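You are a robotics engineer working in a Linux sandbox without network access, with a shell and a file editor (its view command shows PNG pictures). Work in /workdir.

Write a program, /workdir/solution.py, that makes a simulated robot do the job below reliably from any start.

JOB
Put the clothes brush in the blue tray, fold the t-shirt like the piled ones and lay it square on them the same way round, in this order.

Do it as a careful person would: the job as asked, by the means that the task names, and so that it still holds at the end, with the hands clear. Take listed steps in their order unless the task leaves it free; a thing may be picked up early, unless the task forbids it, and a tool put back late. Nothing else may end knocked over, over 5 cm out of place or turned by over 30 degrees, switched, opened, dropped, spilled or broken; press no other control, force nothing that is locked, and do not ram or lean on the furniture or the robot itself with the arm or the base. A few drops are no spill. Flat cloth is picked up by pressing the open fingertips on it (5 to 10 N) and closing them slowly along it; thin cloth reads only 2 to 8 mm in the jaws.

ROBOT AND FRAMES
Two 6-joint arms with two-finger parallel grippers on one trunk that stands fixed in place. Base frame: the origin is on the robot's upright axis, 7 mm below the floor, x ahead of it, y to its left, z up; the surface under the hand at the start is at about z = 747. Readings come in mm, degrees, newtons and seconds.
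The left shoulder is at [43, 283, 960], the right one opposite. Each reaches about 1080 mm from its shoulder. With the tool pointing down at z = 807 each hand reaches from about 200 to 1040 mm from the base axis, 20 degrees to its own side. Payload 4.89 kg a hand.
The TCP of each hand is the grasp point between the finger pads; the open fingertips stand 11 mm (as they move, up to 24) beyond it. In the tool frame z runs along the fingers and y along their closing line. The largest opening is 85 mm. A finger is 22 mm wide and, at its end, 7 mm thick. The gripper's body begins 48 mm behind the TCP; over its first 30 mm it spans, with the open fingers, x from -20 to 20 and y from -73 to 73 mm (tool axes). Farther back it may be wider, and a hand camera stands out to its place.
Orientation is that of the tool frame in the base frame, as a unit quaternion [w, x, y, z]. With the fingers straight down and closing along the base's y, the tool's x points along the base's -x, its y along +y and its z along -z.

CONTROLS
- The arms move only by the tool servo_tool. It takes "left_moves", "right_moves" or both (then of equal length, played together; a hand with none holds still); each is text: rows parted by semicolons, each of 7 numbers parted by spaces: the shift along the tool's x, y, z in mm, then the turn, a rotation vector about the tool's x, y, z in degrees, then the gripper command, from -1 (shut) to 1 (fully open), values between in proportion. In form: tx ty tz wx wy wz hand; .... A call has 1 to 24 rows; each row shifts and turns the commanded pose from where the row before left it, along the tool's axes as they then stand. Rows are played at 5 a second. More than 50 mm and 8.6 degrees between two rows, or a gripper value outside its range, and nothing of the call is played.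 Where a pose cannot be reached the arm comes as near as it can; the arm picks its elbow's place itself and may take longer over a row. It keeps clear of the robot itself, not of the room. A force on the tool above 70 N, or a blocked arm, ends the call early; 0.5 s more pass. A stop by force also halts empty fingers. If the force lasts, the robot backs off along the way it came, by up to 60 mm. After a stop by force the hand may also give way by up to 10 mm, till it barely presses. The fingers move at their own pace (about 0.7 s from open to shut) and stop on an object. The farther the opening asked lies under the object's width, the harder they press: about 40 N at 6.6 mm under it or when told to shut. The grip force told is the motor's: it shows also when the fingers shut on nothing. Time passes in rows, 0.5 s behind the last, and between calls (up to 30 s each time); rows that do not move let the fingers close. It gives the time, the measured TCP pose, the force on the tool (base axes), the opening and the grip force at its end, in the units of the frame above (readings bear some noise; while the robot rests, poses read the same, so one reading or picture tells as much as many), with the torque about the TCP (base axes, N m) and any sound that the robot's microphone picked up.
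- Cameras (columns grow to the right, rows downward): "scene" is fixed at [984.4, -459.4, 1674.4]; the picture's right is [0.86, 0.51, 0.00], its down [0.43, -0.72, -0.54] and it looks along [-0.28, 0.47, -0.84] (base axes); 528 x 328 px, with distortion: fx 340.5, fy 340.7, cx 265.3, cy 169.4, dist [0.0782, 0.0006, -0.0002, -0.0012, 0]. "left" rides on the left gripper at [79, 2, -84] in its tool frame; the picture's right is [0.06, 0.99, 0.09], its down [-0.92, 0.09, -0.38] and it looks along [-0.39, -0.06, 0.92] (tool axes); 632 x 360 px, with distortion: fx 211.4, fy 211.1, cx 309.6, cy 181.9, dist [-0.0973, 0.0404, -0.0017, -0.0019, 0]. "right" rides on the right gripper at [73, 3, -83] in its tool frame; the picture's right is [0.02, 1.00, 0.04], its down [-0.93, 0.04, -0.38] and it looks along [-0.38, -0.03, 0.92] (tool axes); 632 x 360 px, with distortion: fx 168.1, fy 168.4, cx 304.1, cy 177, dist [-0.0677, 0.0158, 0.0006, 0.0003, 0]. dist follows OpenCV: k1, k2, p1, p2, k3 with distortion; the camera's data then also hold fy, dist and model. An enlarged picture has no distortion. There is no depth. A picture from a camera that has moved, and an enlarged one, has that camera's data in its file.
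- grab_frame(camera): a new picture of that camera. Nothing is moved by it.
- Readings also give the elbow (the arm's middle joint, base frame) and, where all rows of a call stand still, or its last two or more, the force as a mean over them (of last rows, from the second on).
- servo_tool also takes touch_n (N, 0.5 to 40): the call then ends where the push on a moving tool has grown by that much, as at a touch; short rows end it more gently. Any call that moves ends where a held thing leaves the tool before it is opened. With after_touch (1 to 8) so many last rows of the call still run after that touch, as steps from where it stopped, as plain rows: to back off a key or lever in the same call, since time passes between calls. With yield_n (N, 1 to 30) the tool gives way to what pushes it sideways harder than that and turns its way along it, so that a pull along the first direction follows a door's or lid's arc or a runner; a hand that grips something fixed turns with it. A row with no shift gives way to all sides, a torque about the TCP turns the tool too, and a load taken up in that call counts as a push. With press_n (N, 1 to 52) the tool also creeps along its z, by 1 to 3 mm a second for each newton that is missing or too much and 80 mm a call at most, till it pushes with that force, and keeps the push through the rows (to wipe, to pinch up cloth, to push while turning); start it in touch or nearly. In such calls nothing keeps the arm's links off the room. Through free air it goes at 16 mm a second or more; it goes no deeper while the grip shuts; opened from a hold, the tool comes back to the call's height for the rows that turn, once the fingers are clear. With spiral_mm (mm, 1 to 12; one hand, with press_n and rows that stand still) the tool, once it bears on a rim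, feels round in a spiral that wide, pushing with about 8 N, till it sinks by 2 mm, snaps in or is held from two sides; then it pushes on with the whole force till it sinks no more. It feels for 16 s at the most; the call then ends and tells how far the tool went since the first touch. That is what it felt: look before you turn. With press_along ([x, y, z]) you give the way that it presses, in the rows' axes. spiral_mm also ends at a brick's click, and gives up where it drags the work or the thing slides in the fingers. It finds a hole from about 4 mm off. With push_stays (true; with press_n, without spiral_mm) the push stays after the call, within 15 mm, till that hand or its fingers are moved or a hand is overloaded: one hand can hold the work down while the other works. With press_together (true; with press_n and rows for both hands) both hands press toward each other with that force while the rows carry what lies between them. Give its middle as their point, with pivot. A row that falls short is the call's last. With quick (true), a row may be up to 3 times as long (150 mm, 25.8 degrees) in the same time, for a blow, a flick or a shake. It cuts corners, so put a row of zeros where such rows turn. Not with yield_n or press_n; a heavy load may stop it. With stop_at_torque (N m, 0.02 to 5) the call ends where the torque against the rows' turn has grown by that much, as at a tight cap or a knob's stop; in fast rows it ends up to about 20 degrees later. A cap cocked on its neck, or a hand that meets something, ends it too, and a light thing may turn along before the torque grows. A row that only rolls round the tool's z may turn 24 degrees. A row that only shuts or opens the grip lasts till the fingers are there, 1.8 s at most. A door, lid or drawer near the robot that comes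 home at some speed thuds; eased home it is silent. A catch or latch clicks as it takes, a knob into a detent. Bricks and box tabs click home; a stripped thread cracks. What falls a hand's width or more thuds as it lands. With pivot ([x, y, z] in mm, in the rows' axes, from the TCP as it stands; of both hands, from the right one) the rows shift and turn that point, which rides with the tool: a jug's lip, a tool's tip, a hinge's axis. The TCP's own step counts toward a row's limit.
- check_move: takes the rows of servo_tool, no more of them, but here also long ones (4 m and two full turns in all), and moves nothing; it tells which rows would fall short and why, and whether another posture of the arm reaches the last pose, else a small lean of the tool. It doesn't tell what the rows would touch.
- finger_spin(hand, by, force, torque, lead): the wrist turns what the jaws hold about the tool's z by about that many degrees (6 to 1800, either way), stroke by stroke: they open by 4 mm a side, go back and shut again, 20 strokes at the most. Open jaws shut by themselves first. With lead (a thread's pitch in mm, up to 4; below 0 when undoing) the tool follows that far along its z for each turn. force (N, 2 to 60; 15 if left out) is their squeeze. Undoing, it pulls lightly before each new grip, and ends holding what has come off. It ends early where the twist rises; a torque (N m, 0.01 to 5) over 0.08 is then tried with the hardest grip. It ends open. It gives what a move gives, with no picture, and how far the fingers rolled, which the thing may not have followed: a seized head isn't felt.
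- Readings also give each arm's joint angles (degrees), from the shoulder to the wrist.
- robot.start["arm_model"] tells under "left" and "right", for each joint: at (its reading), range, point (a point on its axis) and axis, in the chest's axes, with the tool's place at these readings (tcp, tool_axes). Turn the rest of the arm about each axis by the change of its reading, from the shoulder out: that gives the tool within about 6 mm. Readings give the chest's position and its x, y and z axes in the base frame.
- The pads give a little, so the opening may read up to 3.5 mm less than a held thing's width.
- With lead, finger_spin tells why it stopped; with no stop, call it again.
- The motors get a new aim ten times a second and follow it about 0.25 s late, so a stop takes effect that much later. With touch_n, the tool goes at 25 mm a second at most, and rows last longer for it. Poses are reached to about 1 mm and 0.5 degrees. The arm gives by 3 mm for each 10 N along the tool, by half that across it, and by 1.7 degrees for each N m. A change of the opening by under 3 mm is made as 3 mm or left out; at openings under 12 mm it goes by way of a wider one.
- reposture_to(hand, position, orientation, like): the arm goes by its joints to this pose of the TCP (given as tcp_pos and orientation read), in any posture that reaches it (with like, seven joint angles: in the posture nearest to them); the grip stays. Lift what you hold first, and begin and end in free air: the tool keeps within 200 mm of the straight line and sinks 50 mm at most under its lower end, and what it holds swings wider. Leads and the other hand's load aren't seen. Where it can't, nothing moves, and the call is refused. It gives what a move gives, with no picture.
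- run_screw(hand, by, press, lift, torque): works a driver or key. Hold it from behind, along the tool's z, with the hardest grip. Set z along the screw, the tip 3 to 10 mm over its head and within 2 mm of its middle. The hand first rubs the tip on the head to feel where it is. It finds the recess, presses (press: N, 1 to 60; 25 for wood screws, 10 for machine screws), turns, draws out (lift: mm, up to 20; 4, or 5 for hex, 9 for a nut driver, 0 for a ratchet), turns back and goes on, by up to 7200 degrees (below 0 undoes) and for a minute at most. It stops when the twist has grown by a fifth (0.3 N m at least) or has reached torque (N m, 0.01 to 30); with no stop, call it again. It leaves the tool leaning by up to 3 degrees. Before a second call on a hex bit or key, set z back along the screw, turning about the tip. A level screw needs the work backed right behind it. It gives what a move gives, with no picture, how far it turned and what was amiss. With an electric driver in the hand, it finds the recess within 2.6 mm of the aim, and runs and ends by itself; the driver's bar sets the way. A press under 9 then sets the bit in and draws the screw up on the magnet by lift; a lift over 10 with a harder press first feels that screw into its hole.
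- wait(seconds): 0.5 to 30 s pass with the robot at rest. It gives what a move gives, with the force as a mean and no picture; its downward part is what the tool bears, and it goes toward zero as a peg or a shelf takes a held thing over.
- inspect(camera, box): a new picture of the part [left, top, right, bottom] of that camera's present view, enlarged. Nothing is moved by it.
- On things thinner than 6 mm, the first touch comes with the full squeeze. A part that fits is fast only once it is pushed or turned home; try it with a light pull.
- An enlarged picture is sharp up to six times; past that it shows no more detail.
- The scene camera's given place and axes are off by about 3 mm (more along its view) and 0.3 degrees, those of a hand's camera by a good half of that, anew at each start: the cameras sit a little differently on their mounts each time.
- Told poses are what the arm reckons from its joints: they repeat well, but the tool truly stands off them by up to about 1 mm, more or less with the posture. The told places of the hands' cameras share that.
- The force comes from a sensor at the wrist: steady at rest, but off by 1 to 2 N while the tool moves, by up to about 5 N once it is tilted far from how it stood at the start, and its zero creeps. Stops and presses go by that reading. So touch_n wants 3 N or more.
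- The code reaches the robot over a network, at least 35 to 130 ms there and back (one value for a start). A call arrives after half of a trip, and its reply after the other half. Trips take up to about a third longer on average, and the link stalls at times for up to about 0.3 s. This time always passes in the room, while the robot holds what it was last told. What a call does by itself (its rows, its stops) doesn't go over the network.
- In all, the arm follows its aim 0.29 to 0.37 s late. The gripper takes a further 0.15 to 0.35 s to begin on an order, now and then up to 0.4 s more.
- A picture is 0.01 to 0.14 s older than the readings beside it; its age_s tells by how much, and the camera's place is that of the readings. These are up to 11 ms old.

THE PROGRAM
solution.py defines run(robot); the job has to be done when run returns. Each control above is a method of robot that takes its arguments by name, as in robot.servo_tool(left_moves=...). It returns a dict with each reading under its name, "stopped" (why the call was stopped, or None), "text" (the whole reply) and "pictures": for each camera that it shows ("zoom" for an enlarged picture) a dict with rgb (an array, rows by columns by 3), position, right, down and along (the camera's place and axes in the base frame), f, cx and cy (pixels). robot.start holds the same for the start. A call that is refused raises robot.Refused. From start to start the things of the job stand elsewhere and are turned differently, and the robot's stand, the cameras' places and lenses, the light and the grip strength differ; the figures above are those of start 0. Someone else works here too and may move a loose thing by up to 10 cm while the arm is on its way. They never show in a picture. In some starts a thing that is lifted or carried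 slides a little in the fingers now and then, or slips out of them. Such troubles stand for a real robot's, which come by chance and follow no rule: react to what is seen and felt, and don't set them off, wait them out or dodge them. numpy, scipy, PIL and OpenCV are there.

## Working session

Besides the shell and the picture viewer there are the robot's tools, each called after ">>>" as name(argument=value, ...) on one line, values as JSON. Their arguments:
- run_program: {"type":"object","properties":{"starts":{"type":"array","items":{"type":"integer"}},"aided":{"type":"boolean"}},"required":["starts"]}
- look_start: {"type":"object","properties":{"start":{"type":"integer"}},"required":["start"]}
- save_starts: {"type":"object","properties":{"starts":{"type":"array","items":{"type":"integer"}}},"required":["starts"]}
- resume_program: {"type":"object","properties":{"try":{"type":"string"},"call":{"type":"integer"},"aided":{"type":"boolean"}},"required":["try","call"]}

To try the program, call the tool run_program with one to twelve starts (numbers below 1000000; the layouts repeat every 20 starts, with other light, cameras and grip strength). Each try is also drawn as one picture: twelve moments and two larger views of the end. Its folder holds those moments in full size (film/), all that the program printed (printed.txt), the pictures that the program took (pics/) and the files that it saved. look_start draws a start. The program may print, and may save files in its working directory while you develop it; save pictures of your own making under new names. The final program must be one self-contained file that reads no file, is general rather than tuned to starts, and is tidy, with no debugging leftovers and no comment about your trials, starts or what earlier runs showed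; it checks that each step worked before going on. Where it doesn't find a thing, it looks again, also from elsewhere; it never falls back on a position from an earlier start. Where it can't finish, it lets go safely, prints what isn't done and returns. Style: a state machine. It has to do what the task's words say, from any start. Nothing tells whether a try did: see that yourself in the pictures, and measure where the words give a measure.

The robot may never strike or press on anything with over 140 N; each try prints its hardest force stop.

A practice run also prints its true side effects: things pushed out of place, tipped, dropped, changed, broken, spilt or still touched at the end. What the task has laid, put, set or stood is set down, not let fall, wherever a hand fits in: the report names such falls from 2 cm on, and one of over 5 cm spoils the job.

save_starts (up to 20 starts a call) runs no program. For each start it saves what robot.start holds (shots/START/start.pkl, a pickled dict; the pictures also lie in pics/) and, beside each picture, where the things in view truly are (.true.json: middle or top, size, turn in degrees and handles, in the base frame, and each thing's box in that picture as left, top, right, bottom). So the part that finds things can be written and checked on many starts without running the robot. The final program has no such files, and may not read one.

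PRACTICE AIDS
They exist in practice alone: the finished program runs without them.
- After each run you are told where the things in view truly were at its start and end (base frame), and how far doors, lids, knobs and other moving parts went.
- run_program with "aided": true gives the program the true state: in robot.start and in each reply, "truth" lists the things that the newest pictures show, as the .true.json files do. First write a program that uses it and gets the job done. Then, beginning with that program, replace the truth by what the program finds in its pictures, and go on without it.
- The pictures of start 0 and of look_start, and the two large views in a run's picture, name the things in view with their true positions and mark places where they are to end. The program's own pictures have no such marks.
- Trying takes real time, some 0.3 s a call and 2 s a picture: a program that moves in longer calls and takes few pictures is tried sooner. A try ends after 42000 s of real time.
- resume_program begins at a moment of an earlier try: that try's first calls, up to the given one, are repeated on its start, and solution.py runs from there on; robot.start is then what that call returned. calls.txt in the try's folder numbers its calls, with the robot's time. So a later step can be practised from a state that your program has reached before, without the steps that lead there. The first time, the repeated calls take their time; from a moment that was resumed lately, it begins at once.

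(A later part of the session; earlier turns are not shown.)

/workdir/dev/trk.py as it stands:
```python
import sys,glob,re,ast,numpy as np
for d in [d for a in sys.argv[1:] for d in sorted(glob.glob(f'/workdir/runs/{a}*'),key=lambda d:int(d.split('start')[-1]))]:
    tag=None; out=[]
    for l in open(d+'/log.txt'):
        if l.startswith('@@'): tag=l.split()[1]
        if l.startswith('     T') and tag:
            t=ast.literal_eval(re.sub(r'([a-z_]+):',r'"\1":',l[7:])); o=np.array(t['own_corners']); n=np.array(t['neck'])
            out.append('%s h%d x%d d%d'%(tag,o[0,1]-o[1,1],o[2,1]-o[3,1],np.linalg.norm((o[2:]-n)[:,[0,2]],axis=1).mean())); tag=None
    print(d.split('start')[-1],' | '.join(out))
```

>>> run_program(starts=[440,441,442,445,446,447,450,451,453,454,457,459], aided=true)

```text
start 440: the program ran to its end; ended at 253 s after 151 calls; force stops 0; side effects: none; picture: runs/022_start440/film.png
truly, at the start (base frame, mm): clothes brush middle [637.0, -349.0, 764.0], turned -18.0 degrees; blue tray top [901.0, 373.0, 751.0], turned -109.0 degrees; yellow t-shirt middle [725.0, -48.0, 750.0], its own corners (two of the hem, then the upper outer ends) [[484.0, 137.0, 749.0], [463.0, -222.0, 749.0], [719.0, -144.0, 757.0], [876.0, 208.0, 749.0]], the middle of its top edge [949.0, -74.0, 749.0], 93% lying open; folded yellow t-shirt middle [624.0, 350.0, 799.0], turned -79.0 degrees; folded yellow t-shirt middle [630.0, 349.0, 778.0], turned -78.0 degrees; folded yellow t-shirt middle [635.0, 356.0, 757.0], turned -81.0 degrees; blue tray middle [901.0, 373.0, 759.0], turned -109.0 degrees
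truly, at the end (base frame, mm): clothes brush middle [899.0, 376.0, 769.0], turned 71.0 degrees; blue tray top [901.0, 373.0, 751.0], turned -109.0 degrees; yellow t-shirt middle [604.0, 338.0, 823.0], its own corners (two of the hem, then the upper outer ends) [[690.0, 439.0, 814.0], [718.0, 325.0, 816.0], [655.0, 367.0, 814.0], [654.0, 314.0, 824.0]], the middle of its top edge [718.0, 363.0, 811.0], 27% lying open
truly, parts that move: brown carton back wall turns from 90 (shut) to 0 (open) degrees: 178 at the start, 178 to 178 on the way, 178 at the end; brown carton back bottom flap turns from 90 (shut) to 0 (open) degrees: 0 at the start, 0 to 0 on the way, 0 at the end; brown carton back top flap turns from 90 (shut) to 0 (open) degrees: 0 at the start, 0 to 0 on the way, 0 at the end
real 2352

start 441: the program ran to its end; ended at 178 s after 116 calls; force stops 0; side effects: none; picture: runs/022_start441/film.png
truly, at the start (base frame, mm): clothes brush middle [291.0, -325.0, 751.0], turned -26.0 degrees; blue tray top [641.0, 346.0, 738.0], turned -107.0 degrees; yellow t-shirt middle [484.0, -92.0, 737.0], its own corners (two of the hem, then the upper outer ends) [[231.0, 101.0, 736.0], [224.0, -263.0, 736.0], [610.0, -361.0, 736.0], [530.0, -5.0, 747.0]], the middle of its top edge [710.0, -89.0, 736.0], 98% lying open; folded yellow t-shirt middle [395.0, 313.0, 786.0], turned -114.0 degrees; folded yellow t-shirt middle [394.0, 306.0, 765.0], turned -113.0 degrees; folded yellow t-shirt middle [402.0, 311.0, 744.0], turned -115.0 degrees; blue tray middle [641.0, 346.0, 746.0], turned -107.0 degrees
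truly, at the end (base frame, mm): clothes brush middle [643.0, 347.0, 756.0], turned -107.0 degrees; blue tray top [641.0, 346.0, 738.0], turned -107.0 degrees; yellow t-shirt middle [379.0, 322.0, 812.0], its own corners (two of the hem, then the upper outer ends) [[489.0, 305.0, 802.0], [445.0, 222.0, 812.0], [439.0, 345.0, 806.0], [393.0, 264.0, 830.0]], the middle of its top edge [484.0, 278.0, 805.0], 26% lying open; red tape gun middle [406.0, 690.0, 763.0], turned -24.0 degrees
truly, parts that move: brown carton right top flap turns from 90 (shut) to 0 (open) degrees: -0 at the start, -0 to -0 on the way, -0 at the end
real 2301

start 442: the program ran to its end; ended at 179 s after 107 calls; force stops 0; side effects: none; picture: runs/022_start442/film.png
truly, at the start (base frame, mm): clothes brush middle [415.0, -359.0, 760.0], turned -31.0 degrees; blue tray top [743.0, 349.0, 747.0], turned -97.0 degrees; yellow t-shirt middle [580.0, -91.0, 745.0], its own corners (two of the hem, then the upper outer ends) [[321.0, 92.0, 744.0], [319.0, -273.0, 745.0], [724.0, -287.0, 761.0], [710.0, 179.0, 745.0]], the middle of its top edge [801.0, -98.0, 744.0], 100% lying open; folded yellow t-shirt middle [473.0, 331.0, 794.0], turned -80.0 degrees; folded yellow t-shirt middle [479.0, 331.0, 773.0], turned -79.0 degrees; folded yellow t-shirt middle [484.0, 338.0, 753.0], turned -82.0 degrees; blue tray middle [743.0, 349.0, 754.0], turned -97.0 degrees; red tape gun middle [478.0, 583.0, 771.0], turned -16.0 degrees
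truly, at the end (base frame, mm): clothes brush middle [741.0, 351.0, 765.0], turned 82.0 degrees; blue tray top [743.0, 349.0, 747.0], turned -97.0 degrees; yellow t-shirt middle [443.0, 331.0, 819.0], its own corners (two of the hem, then the upper outer ends) [[542.0, 397.0, 820.0], [533.0, 326.0, 818.0], [489.0, 332.0, 815.0], [495.0, 286.0, 822.0]], the middle of its top edge [564.0, 355.0, 806.0], 27% lying open; red tape gun middle [478.0, 583.0, 771.0], turned -16.0 degrees
truly, parts that move: brown carton right wall turns from 90 (shut) to 0 (open) degrees: 2 at the start, 2 to 2 on the way, 2 at the end; brown carton right top flap turns from 90 (shut) to 0 (open) degrees: -0 at the start, -0 to -0 on the way, -0 at the end; brown carton back wall turns from 90 (shut) to 0 (open) degrees: 178 at the start, 178 to 178 on the way, 178 at the end; brown carton back top flap turns from 90 (shut) to 0 (open) degrees: 0 at the start, 0 to 0 on the way, 0 at the end; brown carton back bottom flap turns from 90 (shut) to 0 (open) degrees: 0 at the start, 0 to 0 on the way, 0 at the end
real 2091

start 445: the program ran to its end; ended at 185 s after 117 calls; force stops 0; side effects: none; picture: runs/022_start445/film.png
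truly, at the start (base frame, mm): clothes brush middle [475.0, -207.0, 767.0], turned 19.0 degrees; blue tray top [632.0, 501.0, 754.0], turned -77.0 degrees; yellow t-shirt middle [518.0, 45.0, 752.0], its own corners (two of the hem, then the upper outer ends) [[245.0, 201.0, 751.0], [281.0, -162.0, 752.0], [679.0, -208.0, 751.0], [625.0, 324.0, 757.0]], the middle of its top edge [692.0, 52.0, 771.0], 99% lying open; blue tray middle [632.0, 501.0, 761.0], turned -77.0 degrees; folded yellow t-shirt middle [345.0, 429.0, 801.0], turned -89.0 degrees; folded yellow t-shirt middle [348.0, 420.0, 780.0], turned -88.0 degrees; folded yellow t-shirt middle [353.0, 425.0, 760.0], turned -90.0 degrees
truly, at the end (base frame, mm): clothes brush middle [632.0, 495.0, 772.0], turned -77.0 degrees; blue tray top [632.0, 501.0, 754.0], turned -77.0 degrees; yellow t-shirt middle [324.0, 428.0, 824.0], its own corners (two of the hem, then the upper outer ends) [[427.0, 465.0, 819.0], [430.0, 351.0, 818.0], [384.0, 473.0, 822.0], [375.0, 390.0, 821.0]], the middle of its top edge [450.0, 446.0, 813.0], 29% lying open
truly, parts that move: brown carton back wall turns from 90 (shut) to 0 (open) degrees: 178 at the start, 178 to 178 on the way, 178 at the end; brown carton back bottom flap turns from 90 (shut) to 0 (open) degrees: 0 at the start, 0 to 0 on the way, 0 at the end
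real 2349

start 446: the program ran to its end; ended at 172 s after 107 calls; force stops 0; side effects: none; picture: runs/022_start446/film.png
truly, at the start (base frame, mm): clothes brush middle [530.0, -329.0, 753.0], turned -16.0 degrees; blue tray top [672.0, 417.0, 739.0], turned -81.0 degrees; yellow t-shirt middle [551.0, -49.0, 738.0], its own corners (two of the hem, then the upper outer ends) [[271.0, 100.0, 737.0], [345.0, -206.0, 737.0], [708.0, -307.0, 736.0], [645.0, 237.0, 737.0]], the middle of its top edge [772.0, -24.0, 737.0], 100% lying open; folded yellow t-shirt middle [430.0, 349.0, 787.0], turned -91.0 degrees; folded yellow t-shirt middle [433.0, 338.0, 766.0], turned -90.0 degrees; folded yellow t-shirt middle [438.0, 342.0, 745.0], turned -92.0 degrees; blue tray middle [672.0, 417.0, 747.0], turned -81.0 degrees
truly, at the end (base frame, mm): clothes brush middle [674.0, 417.0, 758.0], turned -81.0 degrees; blue tray top [672.0, 417.0, 739.0], turned -81.0 degrees; yellow t-shirt middle [431.0, 352.0, 810.0], its own corners (two of the hem, then the upper outer ends) [[528.0, 397.0, 804.0], [520.0, 297.0, 801.0], [497.0, 381.0, 803.0], [487.0, 314.0, 824.0]], the middle of its top edge [553.0, 360.0, 791.0], 27% lying open; red tape gun middle [393.0, 640.0, 764.0], turned 42.0 degrees
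truly, parts that move: brown carton right top flap turns from 90 (shut) to 0 (open) degrees: -0 at the start, -0 to -0 on the way, -0 at the end; brown carton back top flap turns from 90 (shut) to 0 (open) degrees: 0 at the start, 0 to 0 on the way, 0 at the end; brown carton back wall turns from 90 (shut) to 0 (open) degrees: 178 at the start, 178 to 178 on the way, 178 at the end
Stopped: the t-shirt lies askew on the pile. Not done: lay it square on the pile.
real 1978

start 447: the program ran to its end; ended at 241 s after 144 calls; force stops 0; side effects: none; picture: runs/022_start447/film.png
truly, at the start (base frame, mm): clothes brush middle [387.0, -285.0, 755.0], turned 22.0 degrees; blue tray top [650.0, 372.0, 742.0], turned -98.0 degrees; yellow t-shirt middle [508.0, -37.0, 741.0], its own corners (two of the hem, then the upper outer ends) [[240.0, 135.0, 741.0], [437.0, -142.0, 759.0], [627.0, -313.0, 739.0], [628.0, 235.0, 740.0]], the middle of its top edge [724.0, -40.0, 739.0], 94% lying open; folded yellow t-shirt middle [409.0, 359.0, 789.0], turned -90.0 degrees; folded yellow t-shirt middle [415.0, 354.0, 769.0], turned -88.0 degrees; folded yellow t-shirt middle [417.0, 358.0, 748.0], turned -91.0 degrees; blue tray middle [650.0, 372.0, 750.0], turned -98.0 degrees
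truly, at the end (base frame, mm): clothes brush middle [652.0, 367.0, 760.0], turned -99.0 degrees; blue tray top [650.0, 372.0, 742.0], turned -98.0 degrees; yellow t-shirt middle [404.0, 358.0, 813.0], its own corners (two of the hem, then the upper outer ends) [[495.0, 386.0, 804.0], [501.0, 316.0, 803.0], [473.0, 394.0, 819.0], [461.0, 313.0, 826.0]], the middle of its top edge [524.0, 360.0, 801.0], 26% lying open; red tape gun middle [375.0, 677.0, 767.0], turned -11.0 degrees
truly, parts that move: brown carton back wall turns from 90 (shut) to 0 (open) degrees: 178 at the start, 178 to 178 on the way, 178 at the end; brown carton back bottom flap turns from 90 (shut) to 0 (open) degrees: 0 at the start, 0 to 0 on the way, 0 at the end
set_brush_down: the brush hasn't come down where it should
real 2099

start 450: the program ran to its end; ended at 181 s after 108 calls; force stops 0; side effects: none; picture: runs/022_start450/film.png
truly, at the start (base frame, mm): clothes brush middle [428.0, -295.0, 756.0], turned -27.0 degrees; blue tray top [668.0, 399.0, 743.0], turned -90.0 degrees; yellow t-shirt middle [508.0, -15.0, 742.0], its own corners (two of the hem, then the upper outer ends) [[241.0, 154.0, 740.0], [258.0, -210.0, 741.0], [641.0, -236.0, 756.0], [625.0, 262.0, 741.0]], the middle of its top edge [729.0, -10.0, 740.0], 100% lying open; blue tray middle [668.0, 399.0, 751.0], turned -90.0 degrees; folded yellow t-shirt middle [360.0, 420.0, 791.0], turned -94.0 degrees; folded yellow t-shirt middle [362.0, 409.0, 770.0], turned -93.0 degrees; folded yellow t-shirt middle [368.0, 412.0, 749.0], turned -96.0 degrees
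truly, at the end (base frame, mm): clothes brush middle [670.0, 400.0, 761.0], turned 89.0 degrees; blue tray top [668.0, 399.0, 743.0], turned -90.0 degrees; yellow t-shirt middle [333.0, 426.0, 815.0], its own corners (two of the hem, then the upper outer ends) [[444.0, 468.0, 807.0], [434.0, 391.0, 809.0], [381.0, 445.0, 809.0], [384.0, 388.0, 823.0]], the middle of its top edge [455.0, 405.0, 803.0], 27% lying open; red tape gun middle [459.0, 720.0, 768.0], turned -42.0 degrees
truly, parts that move: brown carton right bottom flap turns from 90 (shut) to 0 (open) degrees: -0 at the start, -0 to -0 on the way, -0 at the end; brown carton back top flap turns from 90 (shut) to 0 (open) degrees: 0 at the start, 0 to 0 on the way, 0 at the end; brown carton back wall turns from 90 (shut) to 0 (open) degrees: 178 at the start, 178 to 178 on the way, 178 at the end; brown carton back bottom flap turns from 90 (shut) to 0 (open) degrees: 0 at the start, 0 to 0 on the way, 0 at the end
real 2236

start 451: the program ran to its end; ended at 185 s after 117 calls; force stops 0; side effects: none; picture: runs/022_start451/film.png
truly, at the start (base frame, mm): clothes brush middle [367.0, -206.0, 754.0], turned -9.0 degrees; blue tray top [692.0, 428.0, 741.0], turned -95.0 degrees; yellow t-shirt middle [529.0, 21.0, 739.0], its own corners (two of the hem, then the upper outer ends) [[269.0, 203.0, 738.0], [408.0, -15.0, 751.0], [650.0, -257.0, 739.0], [656.0, 291.0, 739.0]], the middle of its top edge [750.0, 16.0, 738.0], 100% lying open; blue tray middle [692.0, 428.0, 749.0], turned -95.0 degrees; folded yellow t-shirt middle [421.0, 418.0, 789.0], turned -115.0 degrees; folded yellow t-shirt middle [420.0, 412.0, 768.0], turned -114.0 degrees; folded yellow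 t-shirt middle [428.0, 417.0, 747.0], turned -117.0 degrees; red tape gun middle [448.0, 707.0, 766.0], turned 11.0 degrees
truly, at the end (base frame, mm): clothes brush middle [690.0, 428.0, 759.0], turned 85.0 degrees; blue tray top [692.0, 428.0, 741.0], turned -95.0 degrees; yellow t-shirt middle [403.0, 428.0, 812.0], its own corners (two of the hem, then the upper outer ends) [[521.0, 439.0, 811.0], [485.0, 353.0, 807.0], [474.0, 417.0, 804.0], [453.0, 376.0, 822.0]], the middle of its top edge [514.0, 371.0, 801.0], 29% lying open; red tape gun middle [448.0, 707.0, 766.0], turned 11.0 degrees
Stopped: the t-shirt hangs over the pile's edge. Not done: fold the t-shirt, lay it square on the pile.
real 2342

start 453: the program ran to its end; ended at 181 s after 116 calls; force stops 0; side effects: none; picture: runs/022_start453/film.png
truly, at the start (base frame, mm): clothes brush middle [335.0, -276.0, 766.0], turned 7.0 degrees; blue tray top [706.0, 414.0, 753.0], turned -88.0 degrees; yellow t-shirt middle [505.0, -19.0, 752.0], its own corners (two of the hem, then the upper outer ends) [[264.0, 180.0, 751.0], [236.0, -183.0, 751.0], [537.0, -154.0, 772.0], [658.0, 238.0, 751.0]], the middle of its top edge [728.0, -45.0, 751.0], 99% lying open; folded yellow t-shirt middle [449.0, 433.0, 801.0], turned -112.0 degrees; folded yellow t-shirt middle [448.0, 420.0, 780.0], turned -110.0 degrees; folded yellow t-shirt middle [455.0, 426.0, 759.0], turned -113.0 degrees; blue tray middle [706.0, 414.0, 761.0], turned -88.0 degrees
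truly, at the end (base frame, mm): clothes brush middle [702.0, 414.0, 771.0], turned 91.0 degrees; blue tray top [706.0, 414.0, 753.0], turned -88.0 degrees; yellow t-shirt middle [441.0, 438.0, 824.0], its own corners (two of the hem, then the upper outer ends) [[561.0, 454.0, 817.0], [533.0, 380.0, 819.0], [502.0, 459.0, 821.0], [469.0, 372.0, 834.0]], the middle of its top edge [549.0, 390.0, 813.0], 26% lying open
truly, parts that move: brown carton right wall turns from 90 (shut) to 0 (open) degrees: 2 at the start, 2 to 2 on the way, 2 at the end; brown carton back top flap turns from 90 (shut) to 0 (open) degrees: 0 at the start, 0 to 0 on the way, 0 at the end; brown carton back wall turns from 90 (shut) to 0 (open) degrees: 178 at the start, 178 to 178 on the way, 178 at the end; brown carton back bottom flap turns from 90 (shut) to 0 (open) degrees: 0 at the start, 0 to 0 on the way, 0 at the end
real 2055

start 454: the program ran to its end; ended at 175 s after 107 calls; force stops 0; side effects: none; picture: runs/022_start454/film.png
truly, at the start (base frame, mm): clothes brush middle [380.0, -300.0, 748.0], turned 4.0 degrees; blue tray top [725.0, 375.0, 735.0], turned -73.0 degrees; yellow t-shirt middle [579.0, -59.0, 732.0], its own corners (two of the hem, then the upper outer ends) [[322.0, 127.0, 732.0], [316.0, -237.0, 733.0], [701.0, -336.0, 733.0], [711.0, 213.0, 733.0]], the middle of its top edge [803.0, -63.0, 732.0], 100% lying open; blue tray middle [725.0, 375.0, 742.0], turned -73.0 degrees; folded yellow t-shirt middle [481.0, 343.0, 782.0], turned -99.0 degrees; folded yellow t-shirt middle [482.0, 330.0, 761.0], turned -98.0 degrees; folded yellow t-shirt middle [488.0, 333.0, 740.0], turned -101.0 degrees
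truly, at the end (base frame, mm): clothes brush middle [728.0, 373.0, 753.0], turned 107.0 degrees; blue tray top [725.0, 375.0, 735.0], turned -73.0 degrees; yellow t-shirt middle [462.0, 346.0, 806.0], its own corners (two of the hem, then the upper outer ends) [[564.0, 379.0, 797.0], [543.0, 289.0, 798.0], [517.0, 357.0, 797.0], [532.0, 307.0, 809.0]], the middle of its top edge [587.0, 329.0, 794.0], 29% lying open
truly, parts that move: brown carton back top flap turns from 90 (shut) to 0 (open) degrees: 0 at the start, 0 to 0 on the way, 0 at the end; brown carton back wall turns from 90 (shut) to 0 (open) degrees: 178 at the start, 178 to 178 on the way, 178 at the end
real 2069

start 457: the program ran to its end; ended at 207 s after 124 calls; force stops 0; side effects: none; picture: runs/022_start457/film.png
truly, at the start (base frame, mm): clothes brush middle [445.0, -416.0, 752.0], turned -11.0 degrees; blue tray top [765.0, 241.0, 739.0], turned -80.0 degrees; yellow t-shirt middle [581.0, -156.0, 737.0], its own corners (two of the hem, then the upper outer ends) [[331.0, 40.0, 736.0], [312.0, -325.0, 738.0], [693.0, -437.0, 737.0], [721.0, 112.0, 737.0]], the middle of its top edge [804.0, -168.0, 736.0], 100% lying open; folded yellow t-shirt middle [473.0, 259.0, 787.0], turned -84.0 degrees; folded yellow t-shirt middle [479.0, 258.0, 766.0], turned -83.0 degrees; folded yellow t-shirt middle [485.0, 265.0, 745.0], turned -86.0 degrees; blue tray middle [765.0, 241.0, 747.0], turned -80.0 degrees
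truly, at the end (base frame, mm): clothes brush middle [763.0, 238.0, 757.0], turned -80.0 degrees; blue tray top [765.0, 241.0, 739.0], turned -80.0 degrees; yellow t-shirt middle [457.0, 262.0, 813.0], its own corners (two of the hem, then the upper outer ends) [[557.0, 327.0, 801.0], [557.0, 233.0, 801.0], [513.0, 300.0, 803.0], [521.0, 239.0, 815.0]], the middle of its top edge [573.0, 268.0, 799.0], 26% lying open
truly, parts that move: brown carton right top flap turns from 90 (shut) to 0 (open) degrees: -0 at the start, -0 to -0 on the way, -0 at the end; brown carton back top flap turns from 90 (shut) to 0 (open) degrees: 0 at the start, 0 to 0 on the way, 0 at the end; brown carton back bottom flap turns from 90 (shut) to 0 (open) degrees: 0 at the start, 0 to 0 on the way, 0 at the end
real 2197

start 459: the program ran to its end; ended at 214 s after 133 calls; force stops 0; side effects: none; picture: runs/022_start459/film.png
truly, at the start (base frame, mm): clothes brush middle [604.0, -369.0, 765.0], turned 17.0 degrees; blue tray top [843.0, 369.0, 752.0], turned -85.0 degrees; yellow t-shirt middle [710.0, -95.0, 751.0], its own corners (two of the hem, then the upper outer ends) [[445.0, 68.0, 749.0], [472.0, -296.0, 750.0], [835.0, -349.0, 765.0], [828.0, 184.0, 750.0]], the middle of its top edge [814.0, -76.0, 753.0], 91% lying open; folded yellow t-shirt middle [573.0, 327.0, 799.0], turned -63.0 degrees; folded yellow t-shirt middle [580.0, 322.0, 778.0], turned -62.0 degrees; folded yellow t-shirt middle [582.0, 331.0, 758.0], turned -65.0 degrees; blue tray middle [843.0, 369.0, 759.0], turned -85.0 degrees; red tape gun middle [588.0, 571.0, 776.0], turned -15.0 degrees
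truly, at the end (base frame, mm): clothes brush middle [842.0, 364.0, 770.0], turned -84.0 degrees; blue tray top [843.0, 369.0, 752.0], turned -85.0 degrees; yellow t-shirt middle [572.0, 328.0, 823.0], its own corners (two of the hem, then the upper outer ends) [[626.0, 427.0, 812.0], [666.0, 354.0, 813.0], [610.0, 383.0, 816.0], [625.0, 306.0, 825.0]], the middle of its top edge [682.0, 374.0, 809.0], 27% lying open
truly, parts that move: brown carton back wall turns from 90 (shut) to 0 (open) degrees: 178 at the start, 178 to 178 on the way, 178 at the end; brown carton back bottom flap turns from 90 (shut) to 0 (open) degrees: 0 at the start, 0 to 0 on the way, 0 at the end; brown carton back top flap turns from 90 (shut) to 0 (open) degrees: 0 at the start, 0 to 0 on the way, 0 at the end
real 2037
```

```bash
cd /workdir; python3 dev/seq.py top 022 > /tmp/seq.txt; grep -A1 ' a ' /tmp/seq.txt | grep -v '^--' | sed 's/|.*//' | paste - - ; python3 dev/trk.py 022 | sed 's/| top.*| after/| after/'; for d in runs/022*; do echo -n "${d: -3} "; grep -c '== stroke' $d/notes.txt | tr '\n' ' '; grep -c '== carry' $d/notes.txt | tr '\n' ' '; sed -n '/== check_pile/,$p' $d/notes.txt | tr '\n' ' ' | sed 's/array//g; s/  */ /g'; grep '=> finish' $d/log.txt | grep -o 'pile ([^)]*)'; done
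```

```text
   440 31 a -140..108 b -129..112 	      cor (-130 83 10) (-138 -94 10) (80 -116 25) (84 99 37) neck (95 -5 3) top 43
   440 32 a -141..108 b -124..108 	      cor (-130 83 10) (-138 -94 10) (86 -106 10) (85 99 36) neck (95 -5 2) top 42
   440 33 a -141..108 b -123..107 	      cor (-130 83 10) (-138 -94 9) (80 -113 25) (85 99 36) neck (95 -5 2) top 42
   440 34 a -140..108 b -123..108 	      cor (-130 83 10) (-138 -94 9) (80 -113 24) (85 99 36) neck (95 -5 2) top 42
   441 27 a -133..114 b -108..112 	      cor (-124 -97 13) (88 -100 30) (90 103 36) (-126 98 15) neck (94 6 9) top 42
   441 28 a -133..115 b -108..110 	      cor (-124 -97 13) (87 -100 31) (91 102 35) (-125 99 15) neck (96 4 9) top 43
   442 25 a -148..106 b -100..114 	      cor (-138 97 20) (-135 -92 12) (90 -96 12) (82 102 22) neck (94 9 2) top 36
   442 26 a -147..106 b -100..112 	      cor (-138 98 20) (-135 -92 12) (90 -94 12) (90 91 23) neck (94 8 1) top 36
   445 27 a -142..121 b -118..117 	      cor (-128 97 26) (-124 -97 23) (99 -104 16) (82 122 11) neck (105 15 2) top 39
   445 28 a -142..121 b -117..115 	      cor (-125 -97 22) (98 -102 16) (95 105 21) (-127 97 26) neck (105 15 2) top 39
   446 25 a -122..125 b -107..118 	      cor (-101 -93 16) (118 -100 7) (109 107 1) (-110 89 16) neck (123 14 -6) top 37
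   446 26 a -122..125 b -106..114 	      cor (-101 -93 16) (118 -99 6) (110 105 8) (-110 89 17) neck (123 13 -6) top 38
   447 34 a -128..125 b -119..105 	      cor (-121 89 22) (-110 -95 7) (91 -119 4) (110 95 21) neck (114 1 1) top 34
   447 35 a -128..125 b -115..103 	      cor (-121 89 22) (-110 -95 7) (90 -110 5) (111 95 21) neck (115 1 1) top 34
   450 25 a -143..112 b -105..117 	      cor (-135 -92 22) (85 -102 13) (91 106 19) (-132 97 38) neck (94 -8 2) top 41
   450 26 a -142..113 b -105..116 	      cor (-135 -92 22) (86 -99 11) (92 104 18) (-131 97 38) neck (95 -8 2) top 42
   451 27 a -152..113 b -116..122 	      cor (-127 -101 11) (91 -113 6) (83 120 15) (-133 83 30) neck (103 -1 2) top 44
   451 28 a -152..113 b -117..118 	      cor (-126 -102 11) (87 -113 1) (89 109 20) (-133 83 30) neck (104 -1 2) top 44
   453 27 a -127..118 b -105..113 	      cor (-113 -90 15) (104 -93 9) (106 90 14) (-123 82 16) neck (109 -2 2) top 35
   453 28 a -127..118 b -104..109 	      cor (-113 -90 15) (105 -92 11) (106 89 16) (-122 82 16) neck (109 -2 2) top 37
   454 25 a -147..115 b -122..123 	      cor (-118 -96 3) (91 -117 7) (82 119 15) (-138 86 19) neck (106 2 2) top 36
   454 26 a -148..114 b -121..119 	      cor (-118 -96 3) (90 -114 8) (82 114 13) (-138 87 18) neck (107 3 2) top 37
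   457 29 a -134..110 b -115..124 	      cor (-124 91 12) (-118 -88 5) (81 -117 3) (85 114 30) neck (98 2 2) top 40
   457 30 a -134..112 b -112..119 	      cor (-124 91 12) (-118 -88 5) (94 -100 20) (89 104 36) neck (99 0 2) top 42
   459 31 a -116..121 b -108..121 	      cor (-109 93 25) (-110 -88 17) (115 -100 9) (112 96 13) neck (118 -8 0) top 40
   459 32 a -116..121 b -104..120 	      cor (-109 93 25) (-110 -88 17) (115 -100 9) (111 96 12) neck (118 -8 0) top 41
440 strip h52 x83 d103 | over h109 x62 d72 | after h114 x53 d64
441 strip h43 x116 d97 | over h75 x95 d83 | after h83 x81 d69
442 strip h49 x39 d88 | over h62 x47 d78 | after h71 x46 d73
445 strip h44 x114 d87 | over h99 x87 d71 | after h114 x83 d71
446 strip h83 x125 d87 | over h95 x71 d60 | after h100 x67 d65
447 strip h40 x115 d91 | over h59 x81 d65 | after h70 x81 d60
450 strip h49 x97 d92 | over h62 x65 d74 | after h77 x57 d74
451 strip h43 x102 d93 | over h69 x56 d62 | after h86 x41 d52
453 strip h40 x129 d87 | over h68 x91 d71 | after h74 x87 d65
454 strip h54 x119 d90 | over h92 x60 d59 | after h90 x50 d63
457 strip h61 x115 d90 | over h80 x63 d62 | after h94 x61 d57
459 strip h49 x37 d113 | over h68 x51 d76 | after h73 x77 d65
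440 1 2 == check_pile ~ find_print (614 342 817 10.7) ~ top_layer (([-140., -124.]), ([106., 106.])) == pat_sides == check_pile ~ find_print (614 342 817 10.9) ~ top_layer (([-140., -122.]), ([106., 106.])) == pat_sides == check_pile ~ find_print (614 342 825 10.8) ~ top_layer (([-140., -122.]), ([106., 108.])) == finish pile (624 350 809 11.1)
441 1 1 == check_pile ~ find_print (391 316 814 -23.7) ~ top_layer (([-134., -108.]), ([112., 108.])) == finish pile (397 312 794 -23.4)
442 0 1 == check_pile ~ find_print (463 333 821 12.2) ~ top_layer (([-146., -100.]), ([106., 110.])) == finish pile (472 331 804 10.3)
445 1 1 == check_pile ~ find_print (349 434 819 4.2) ~ top_layer (([-142., -118.]), ([118., 114.])) == finish pile (346 429 808 2.0)
446 0 1 == check_pile ~ find_print (457 355 808 2.1) ~ top_layer (([-122., -104.]), ([122., 114.])) == finish pile (431 348 797 -0.4)
447 1 2 == check_pile ~ find_print (419 355 806 -2.5) ~ top_layer (([-126., -112.]), ([126., 106.])) == finish pile (408 356 796 0.7)
450 0 1 == check_pile ~ find_print (361 419 808 -6.8) ~ top_layer (([-146., -108.]), ([110., 112.])) == finish pile (364 423 798 -3.3)
451 1 1 == check_pile ~ find_print (418 416 810 -24.7) ~ top_layer (([-148., -118.]), ([114., 116.])) == finish pile (420 419 798 -24.5)
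453 1 1 == check_pile ~ find_print (457 423 824 -22.8) ~ top_layer (([-126., -102.]), ([118., 108.])) == finish pile (449 431 811 -20.7)
454 0 1 == check_pile ~ find_print (482 342 809 -7.6) ~ top_layer (([-146., -118.]), ([114., 120.])) == finish pile (479 341 792 -8.9)
457 0 2 == check_pile ~ find_print (469 254 806 4.3) ~ top_layer (([-132., -112.]), ([112., 118.])) == finish pile (473 259 796 6.1)
459 1 2 == check_pile ~ find_print (596 333 816 25.4) ~ top_layer (([-116., -106.]), ([118., 116.])) == finish pile (573 329 809 27.7)
```

View /workdir/dev/sheet.png

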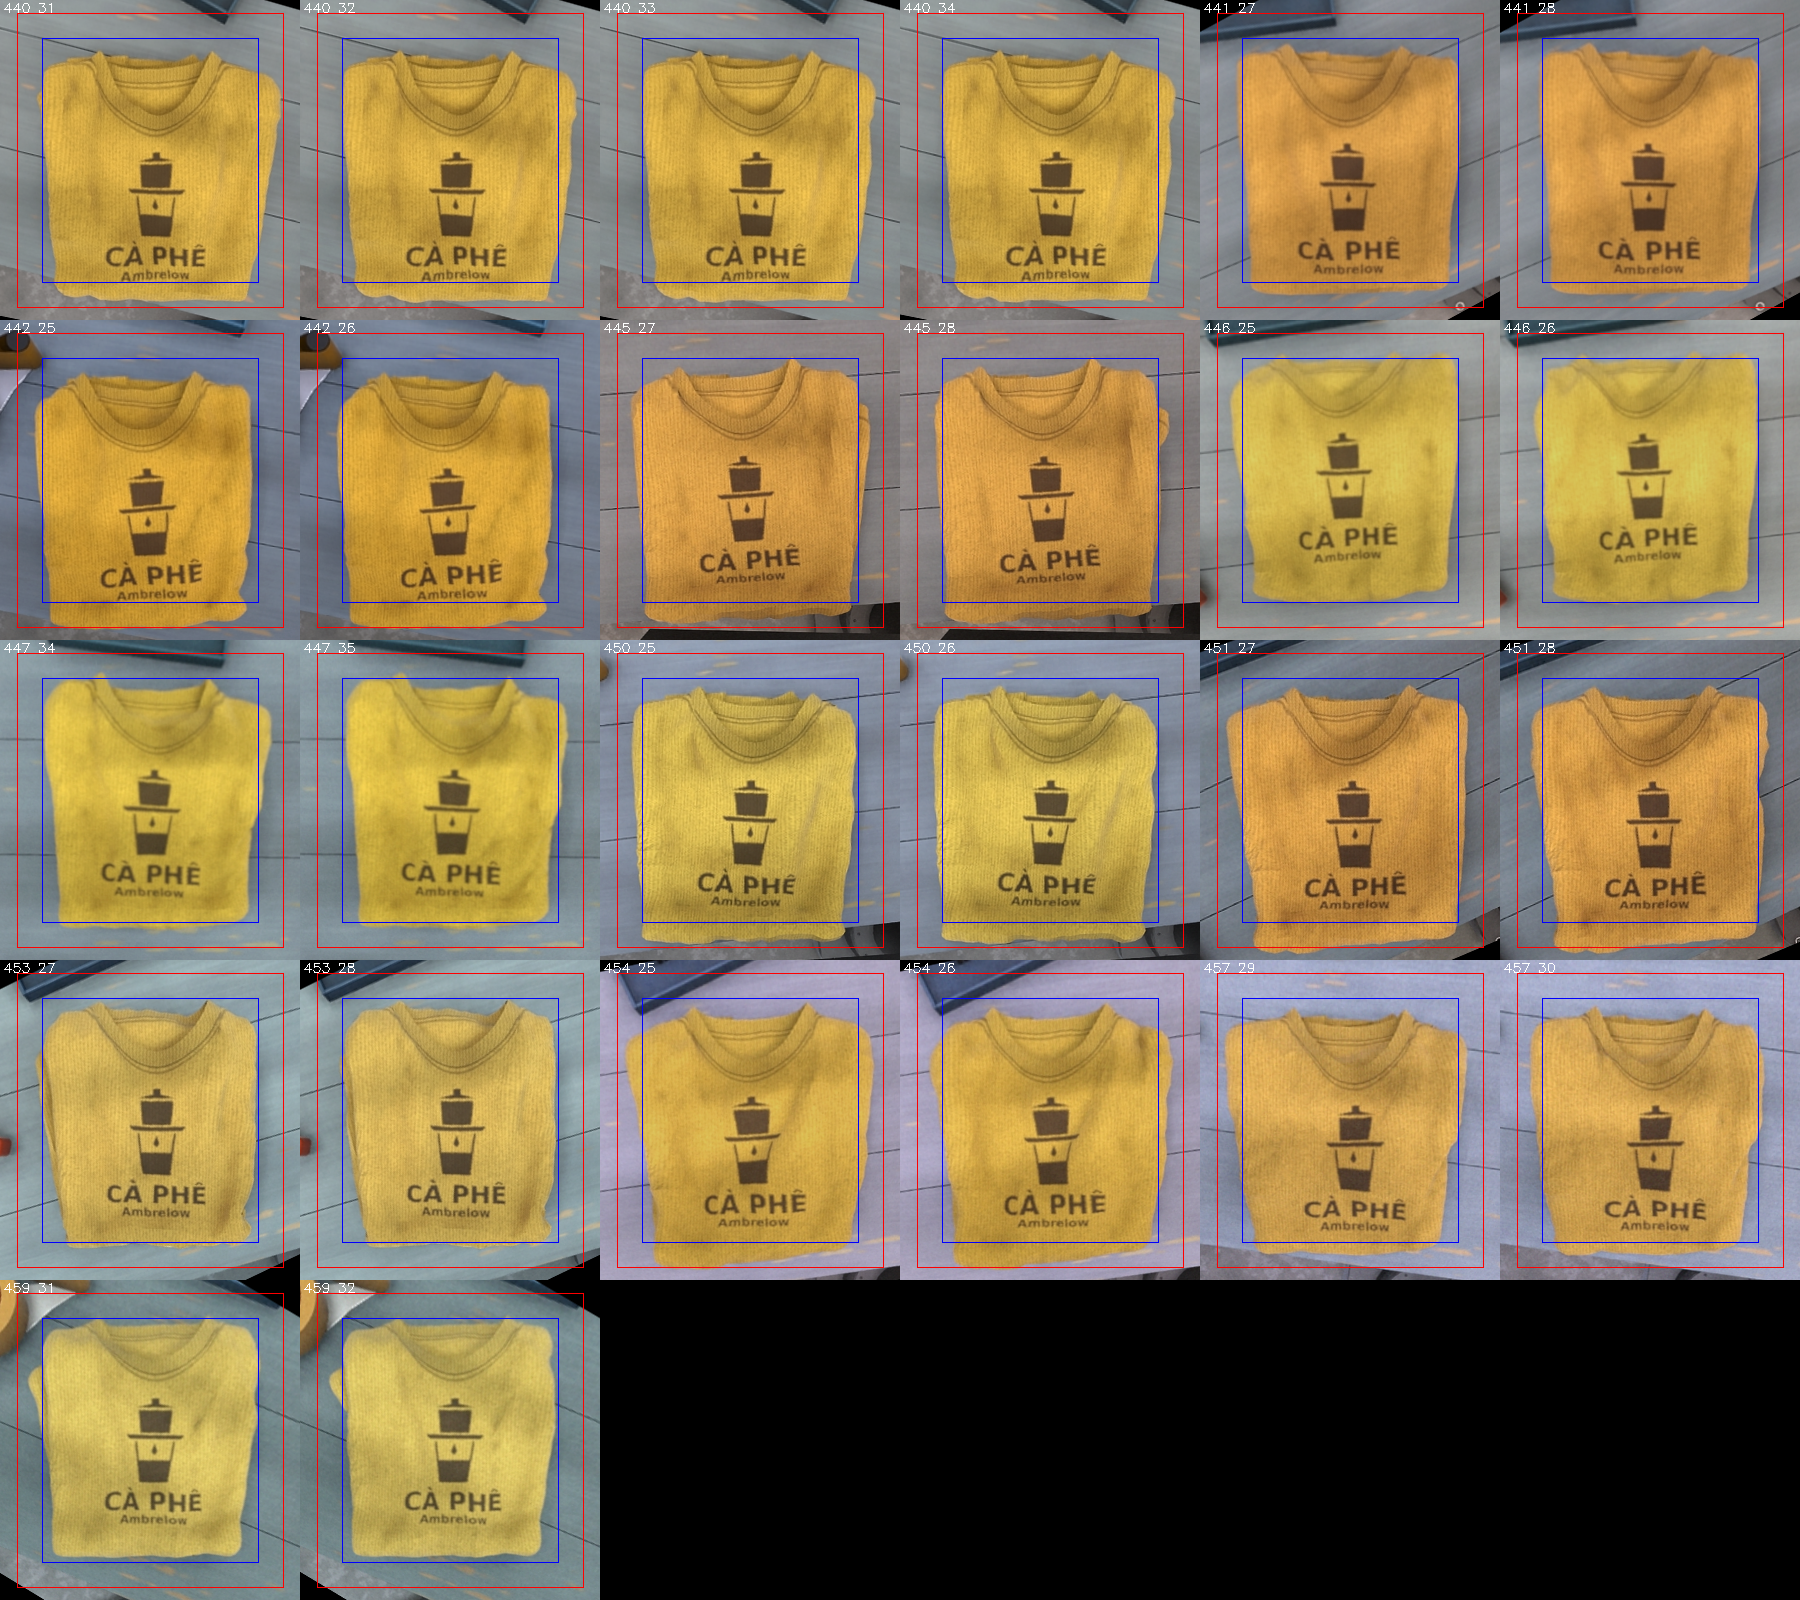

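```bash
cd /workdir; python3 dev/seq.py after 022; sed -n '/== grasp_brush/,/== examine_shirt/p' runs/022_start447/log.txt | grep -v '^     [TP]' | cut -c1-230 | sed 's/real=[0-9]* //; s/shirt (.*) tray/tray/' | grep -v 'grab_\|inspe\|@@'
```

```text
== grasp_brush
#18 servo  t=25.5 | l [387.2,-284.6,801.3] F[-0.1,-0.2,0.0] g85.0/0.1 
#20 servo {'touch_n': 6} t=27.7 | l [387.5,-284.8,769.5] F[0.2,0.2,0.5] g85.0/0.1 
#21 servo  t=30.8 | l [387.5,-284.8,769.7] F[-0.2,-0.1,1.1] g43.9/28.8 
   => grasp_brush tray (649 370 737 82.3) brush (387 -283 737 21.8) table 737.2
== carry_brush
#22 servo  t=32.1 | l [387.2,-284.5,813.7] F[-0.1,-0.5,-1.0] g43.9/28.7 
#23 servo  t=37.6 | l [546.7,-3.0,814.0] F[-0.1,-0.2,-0.8] g43.9/29.0 
#24 servo  t=41.7 | l [648.5,371.8,814.9] F[-0.5,-0.4,-0.4] g43.9/29.0 
   => carry_brush tray (649 370 737 82.3) brush None table 737.2
== set_brush_down
#26 servo {'touch_n': 5} t=44.9 | l [648.9,371.5,786.5] F[-0.2,-0.1,0.6] g43.9/28.9 stopped in row 12 (left hand): the force on the tool changed by as much as was asked; the 
   => set_brush_down tray (649 370 737 82.3) brush None table 737.2
== recover
#27 wait {'seconds': 0.8} t=46.3 | l [648.8,371.5,786.6] F[-0.1,-0.1,0.6] g43.9/28.7 | r [399.9,-639.3,1199.8] F[-0.5,-0.6,0.0] g85.3/0.0 
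#28 servo  t=51.8 | l [531.6,-27.0,814.1] F[-0.3,0.2,-0.6] g43.9/29.0 
#29 servo  t=56.9 | l [385.2,-284.7,815.0] F[-0.2,-0.6,-0.8] g43.9/28.8 
#30 servo {'touch_n': 5} t=58.9 | l [385.6,-285.3,789.4] F[-0.4,1.0,3.8] g43.9/28.5 stopped in row 7 (left hand): the force on the tool changed by as much as was asked; the c
#31 servo  t=60.4 | l [385.6,-285.2,789.4] F[0.1,-0.3,0.1] g68.4/0.2 
#32 servo  t=61.7 | l [385.2,-284.5,859.3] F[0.1,-0.5,0.2] g68.4/0.0 
   => recover tray (649 370 737 82.3) brush None table 737.2
== look_for_brush
#34 servo  t=67.1 | l [691.5,369.5,1025.6] F[-0.4,0.2,0.3] g85.3/0.1 | r [400.0,-639.2,1199.8] F[-0.3,-0.3,-0.5] g85.3/0.1 
#37 servo  t=70.4 | l [571.3,299.4,1227.5] F[0.0,0.5,0.1] g85.3/0.1 | r [573.4,-203.2,1231.4] F[-0.1,0.0,0.3] g85.3/0.0 
#41 servo  t=73.5 | l [402.4,640.7,1200.7] F[-0.6,-0.5,0.4] g85.3/0.1 | r [425.5,-287.7,1029.4] F[0.6,-0.5,-0.1] g85.3/0.1 
   => look_for_brush tray (649 370 737 82.2) brush (384 -285 737 22.5) table 737.2
== aim_at_brush
#44 servo  t=79.0 | l [382.4,-284.2,874.7] F[0.0,-0.2,-0.1] g85.3/0.2 | r [400.0,-639.2,1199.3] F[-0.6,0.2,0.3] g85.3/0.0 
   => aim_at_brush tray (649 370 737 82.2) brush (385 -283 737 21.8) table 737.2
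== grasp_brush
#46 servo  t=80.4 | l [383.4,-284.7,802.0] F[-0.2,0.0,0.6] g85.3/0.0 
#48 servo {'touch_n': 6} t=82.6 | l [383.8,-284.9,769.7] F[-0.4,0.0,0.5] g85.3/0.0 
#49 servo  t=85.1 | l [383.8,-284.9,769.9] F[-0.6,0.2,0.7] g43.9/28.8 
   => grasp_brush tray (649 370 737 82.2) brush (385 -283 737 21.8) table 737.2
== carry_brush
#50 servo  t=86.4 | l [383.4,-284.3,814.0] F[-0.4,0.0,-0.7] g43.9/28.5 
#51 servo  t=91.9 | l [557.7,14.5,814.2] F[-0.6,0.1,-0.9] g43.9/28.6 
#52 servo  t=95.6 | l [651.7,369.5,815.0] F[-0.3,-0.3,-0.7] g43.9/28.7 
   => carry_brush tray (649 370 737 82.2) brush None table 737.2
== set_brush_down
#54 servo {'touch_n': 5} t=99.6 | l [651.7,369.4,774.7] F[0.2,0.1,-0.2] g43.9/28.3 stopped in row 17 (left hand): the force on the tool changed by as much as was asked; the 
#55 servo  t=101.1 | l [651.6,369.4,774.7] F[-0.2,0.0,0.0] g67.7/0.0 
#56 servo  t=102.4 | l [651.6,369.6,844.3] F[-0.2,0.2,-0.3] g67.7/0.1 
   => set_brush_down tray (649 370 737 82.2) brush (649 370 737 0.0) table 737.2
== look_for_brush
#58 servo  t=105.8 | l [690.8,369.3,1024.9] F[-0.7,-0.1,0.0] g85.3/0.1 | r [400.1,-639.0,1199.3] F[0.1,-0.2,0.2] g85.3/0.1 
#61 servo  t=107.4 | l [690.9,369.4,1024.7] F[-0.5,-0.1,0.1] g85.3/0.0 | r [400.1,-639.0,1199.3] F[0.3,-0.3,0.6] g85.3/0.1 
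   => look_for_brush tray (649 370 737 82.4) brush (651 365 737 81.5) table 737.2
== examine_shirt
```

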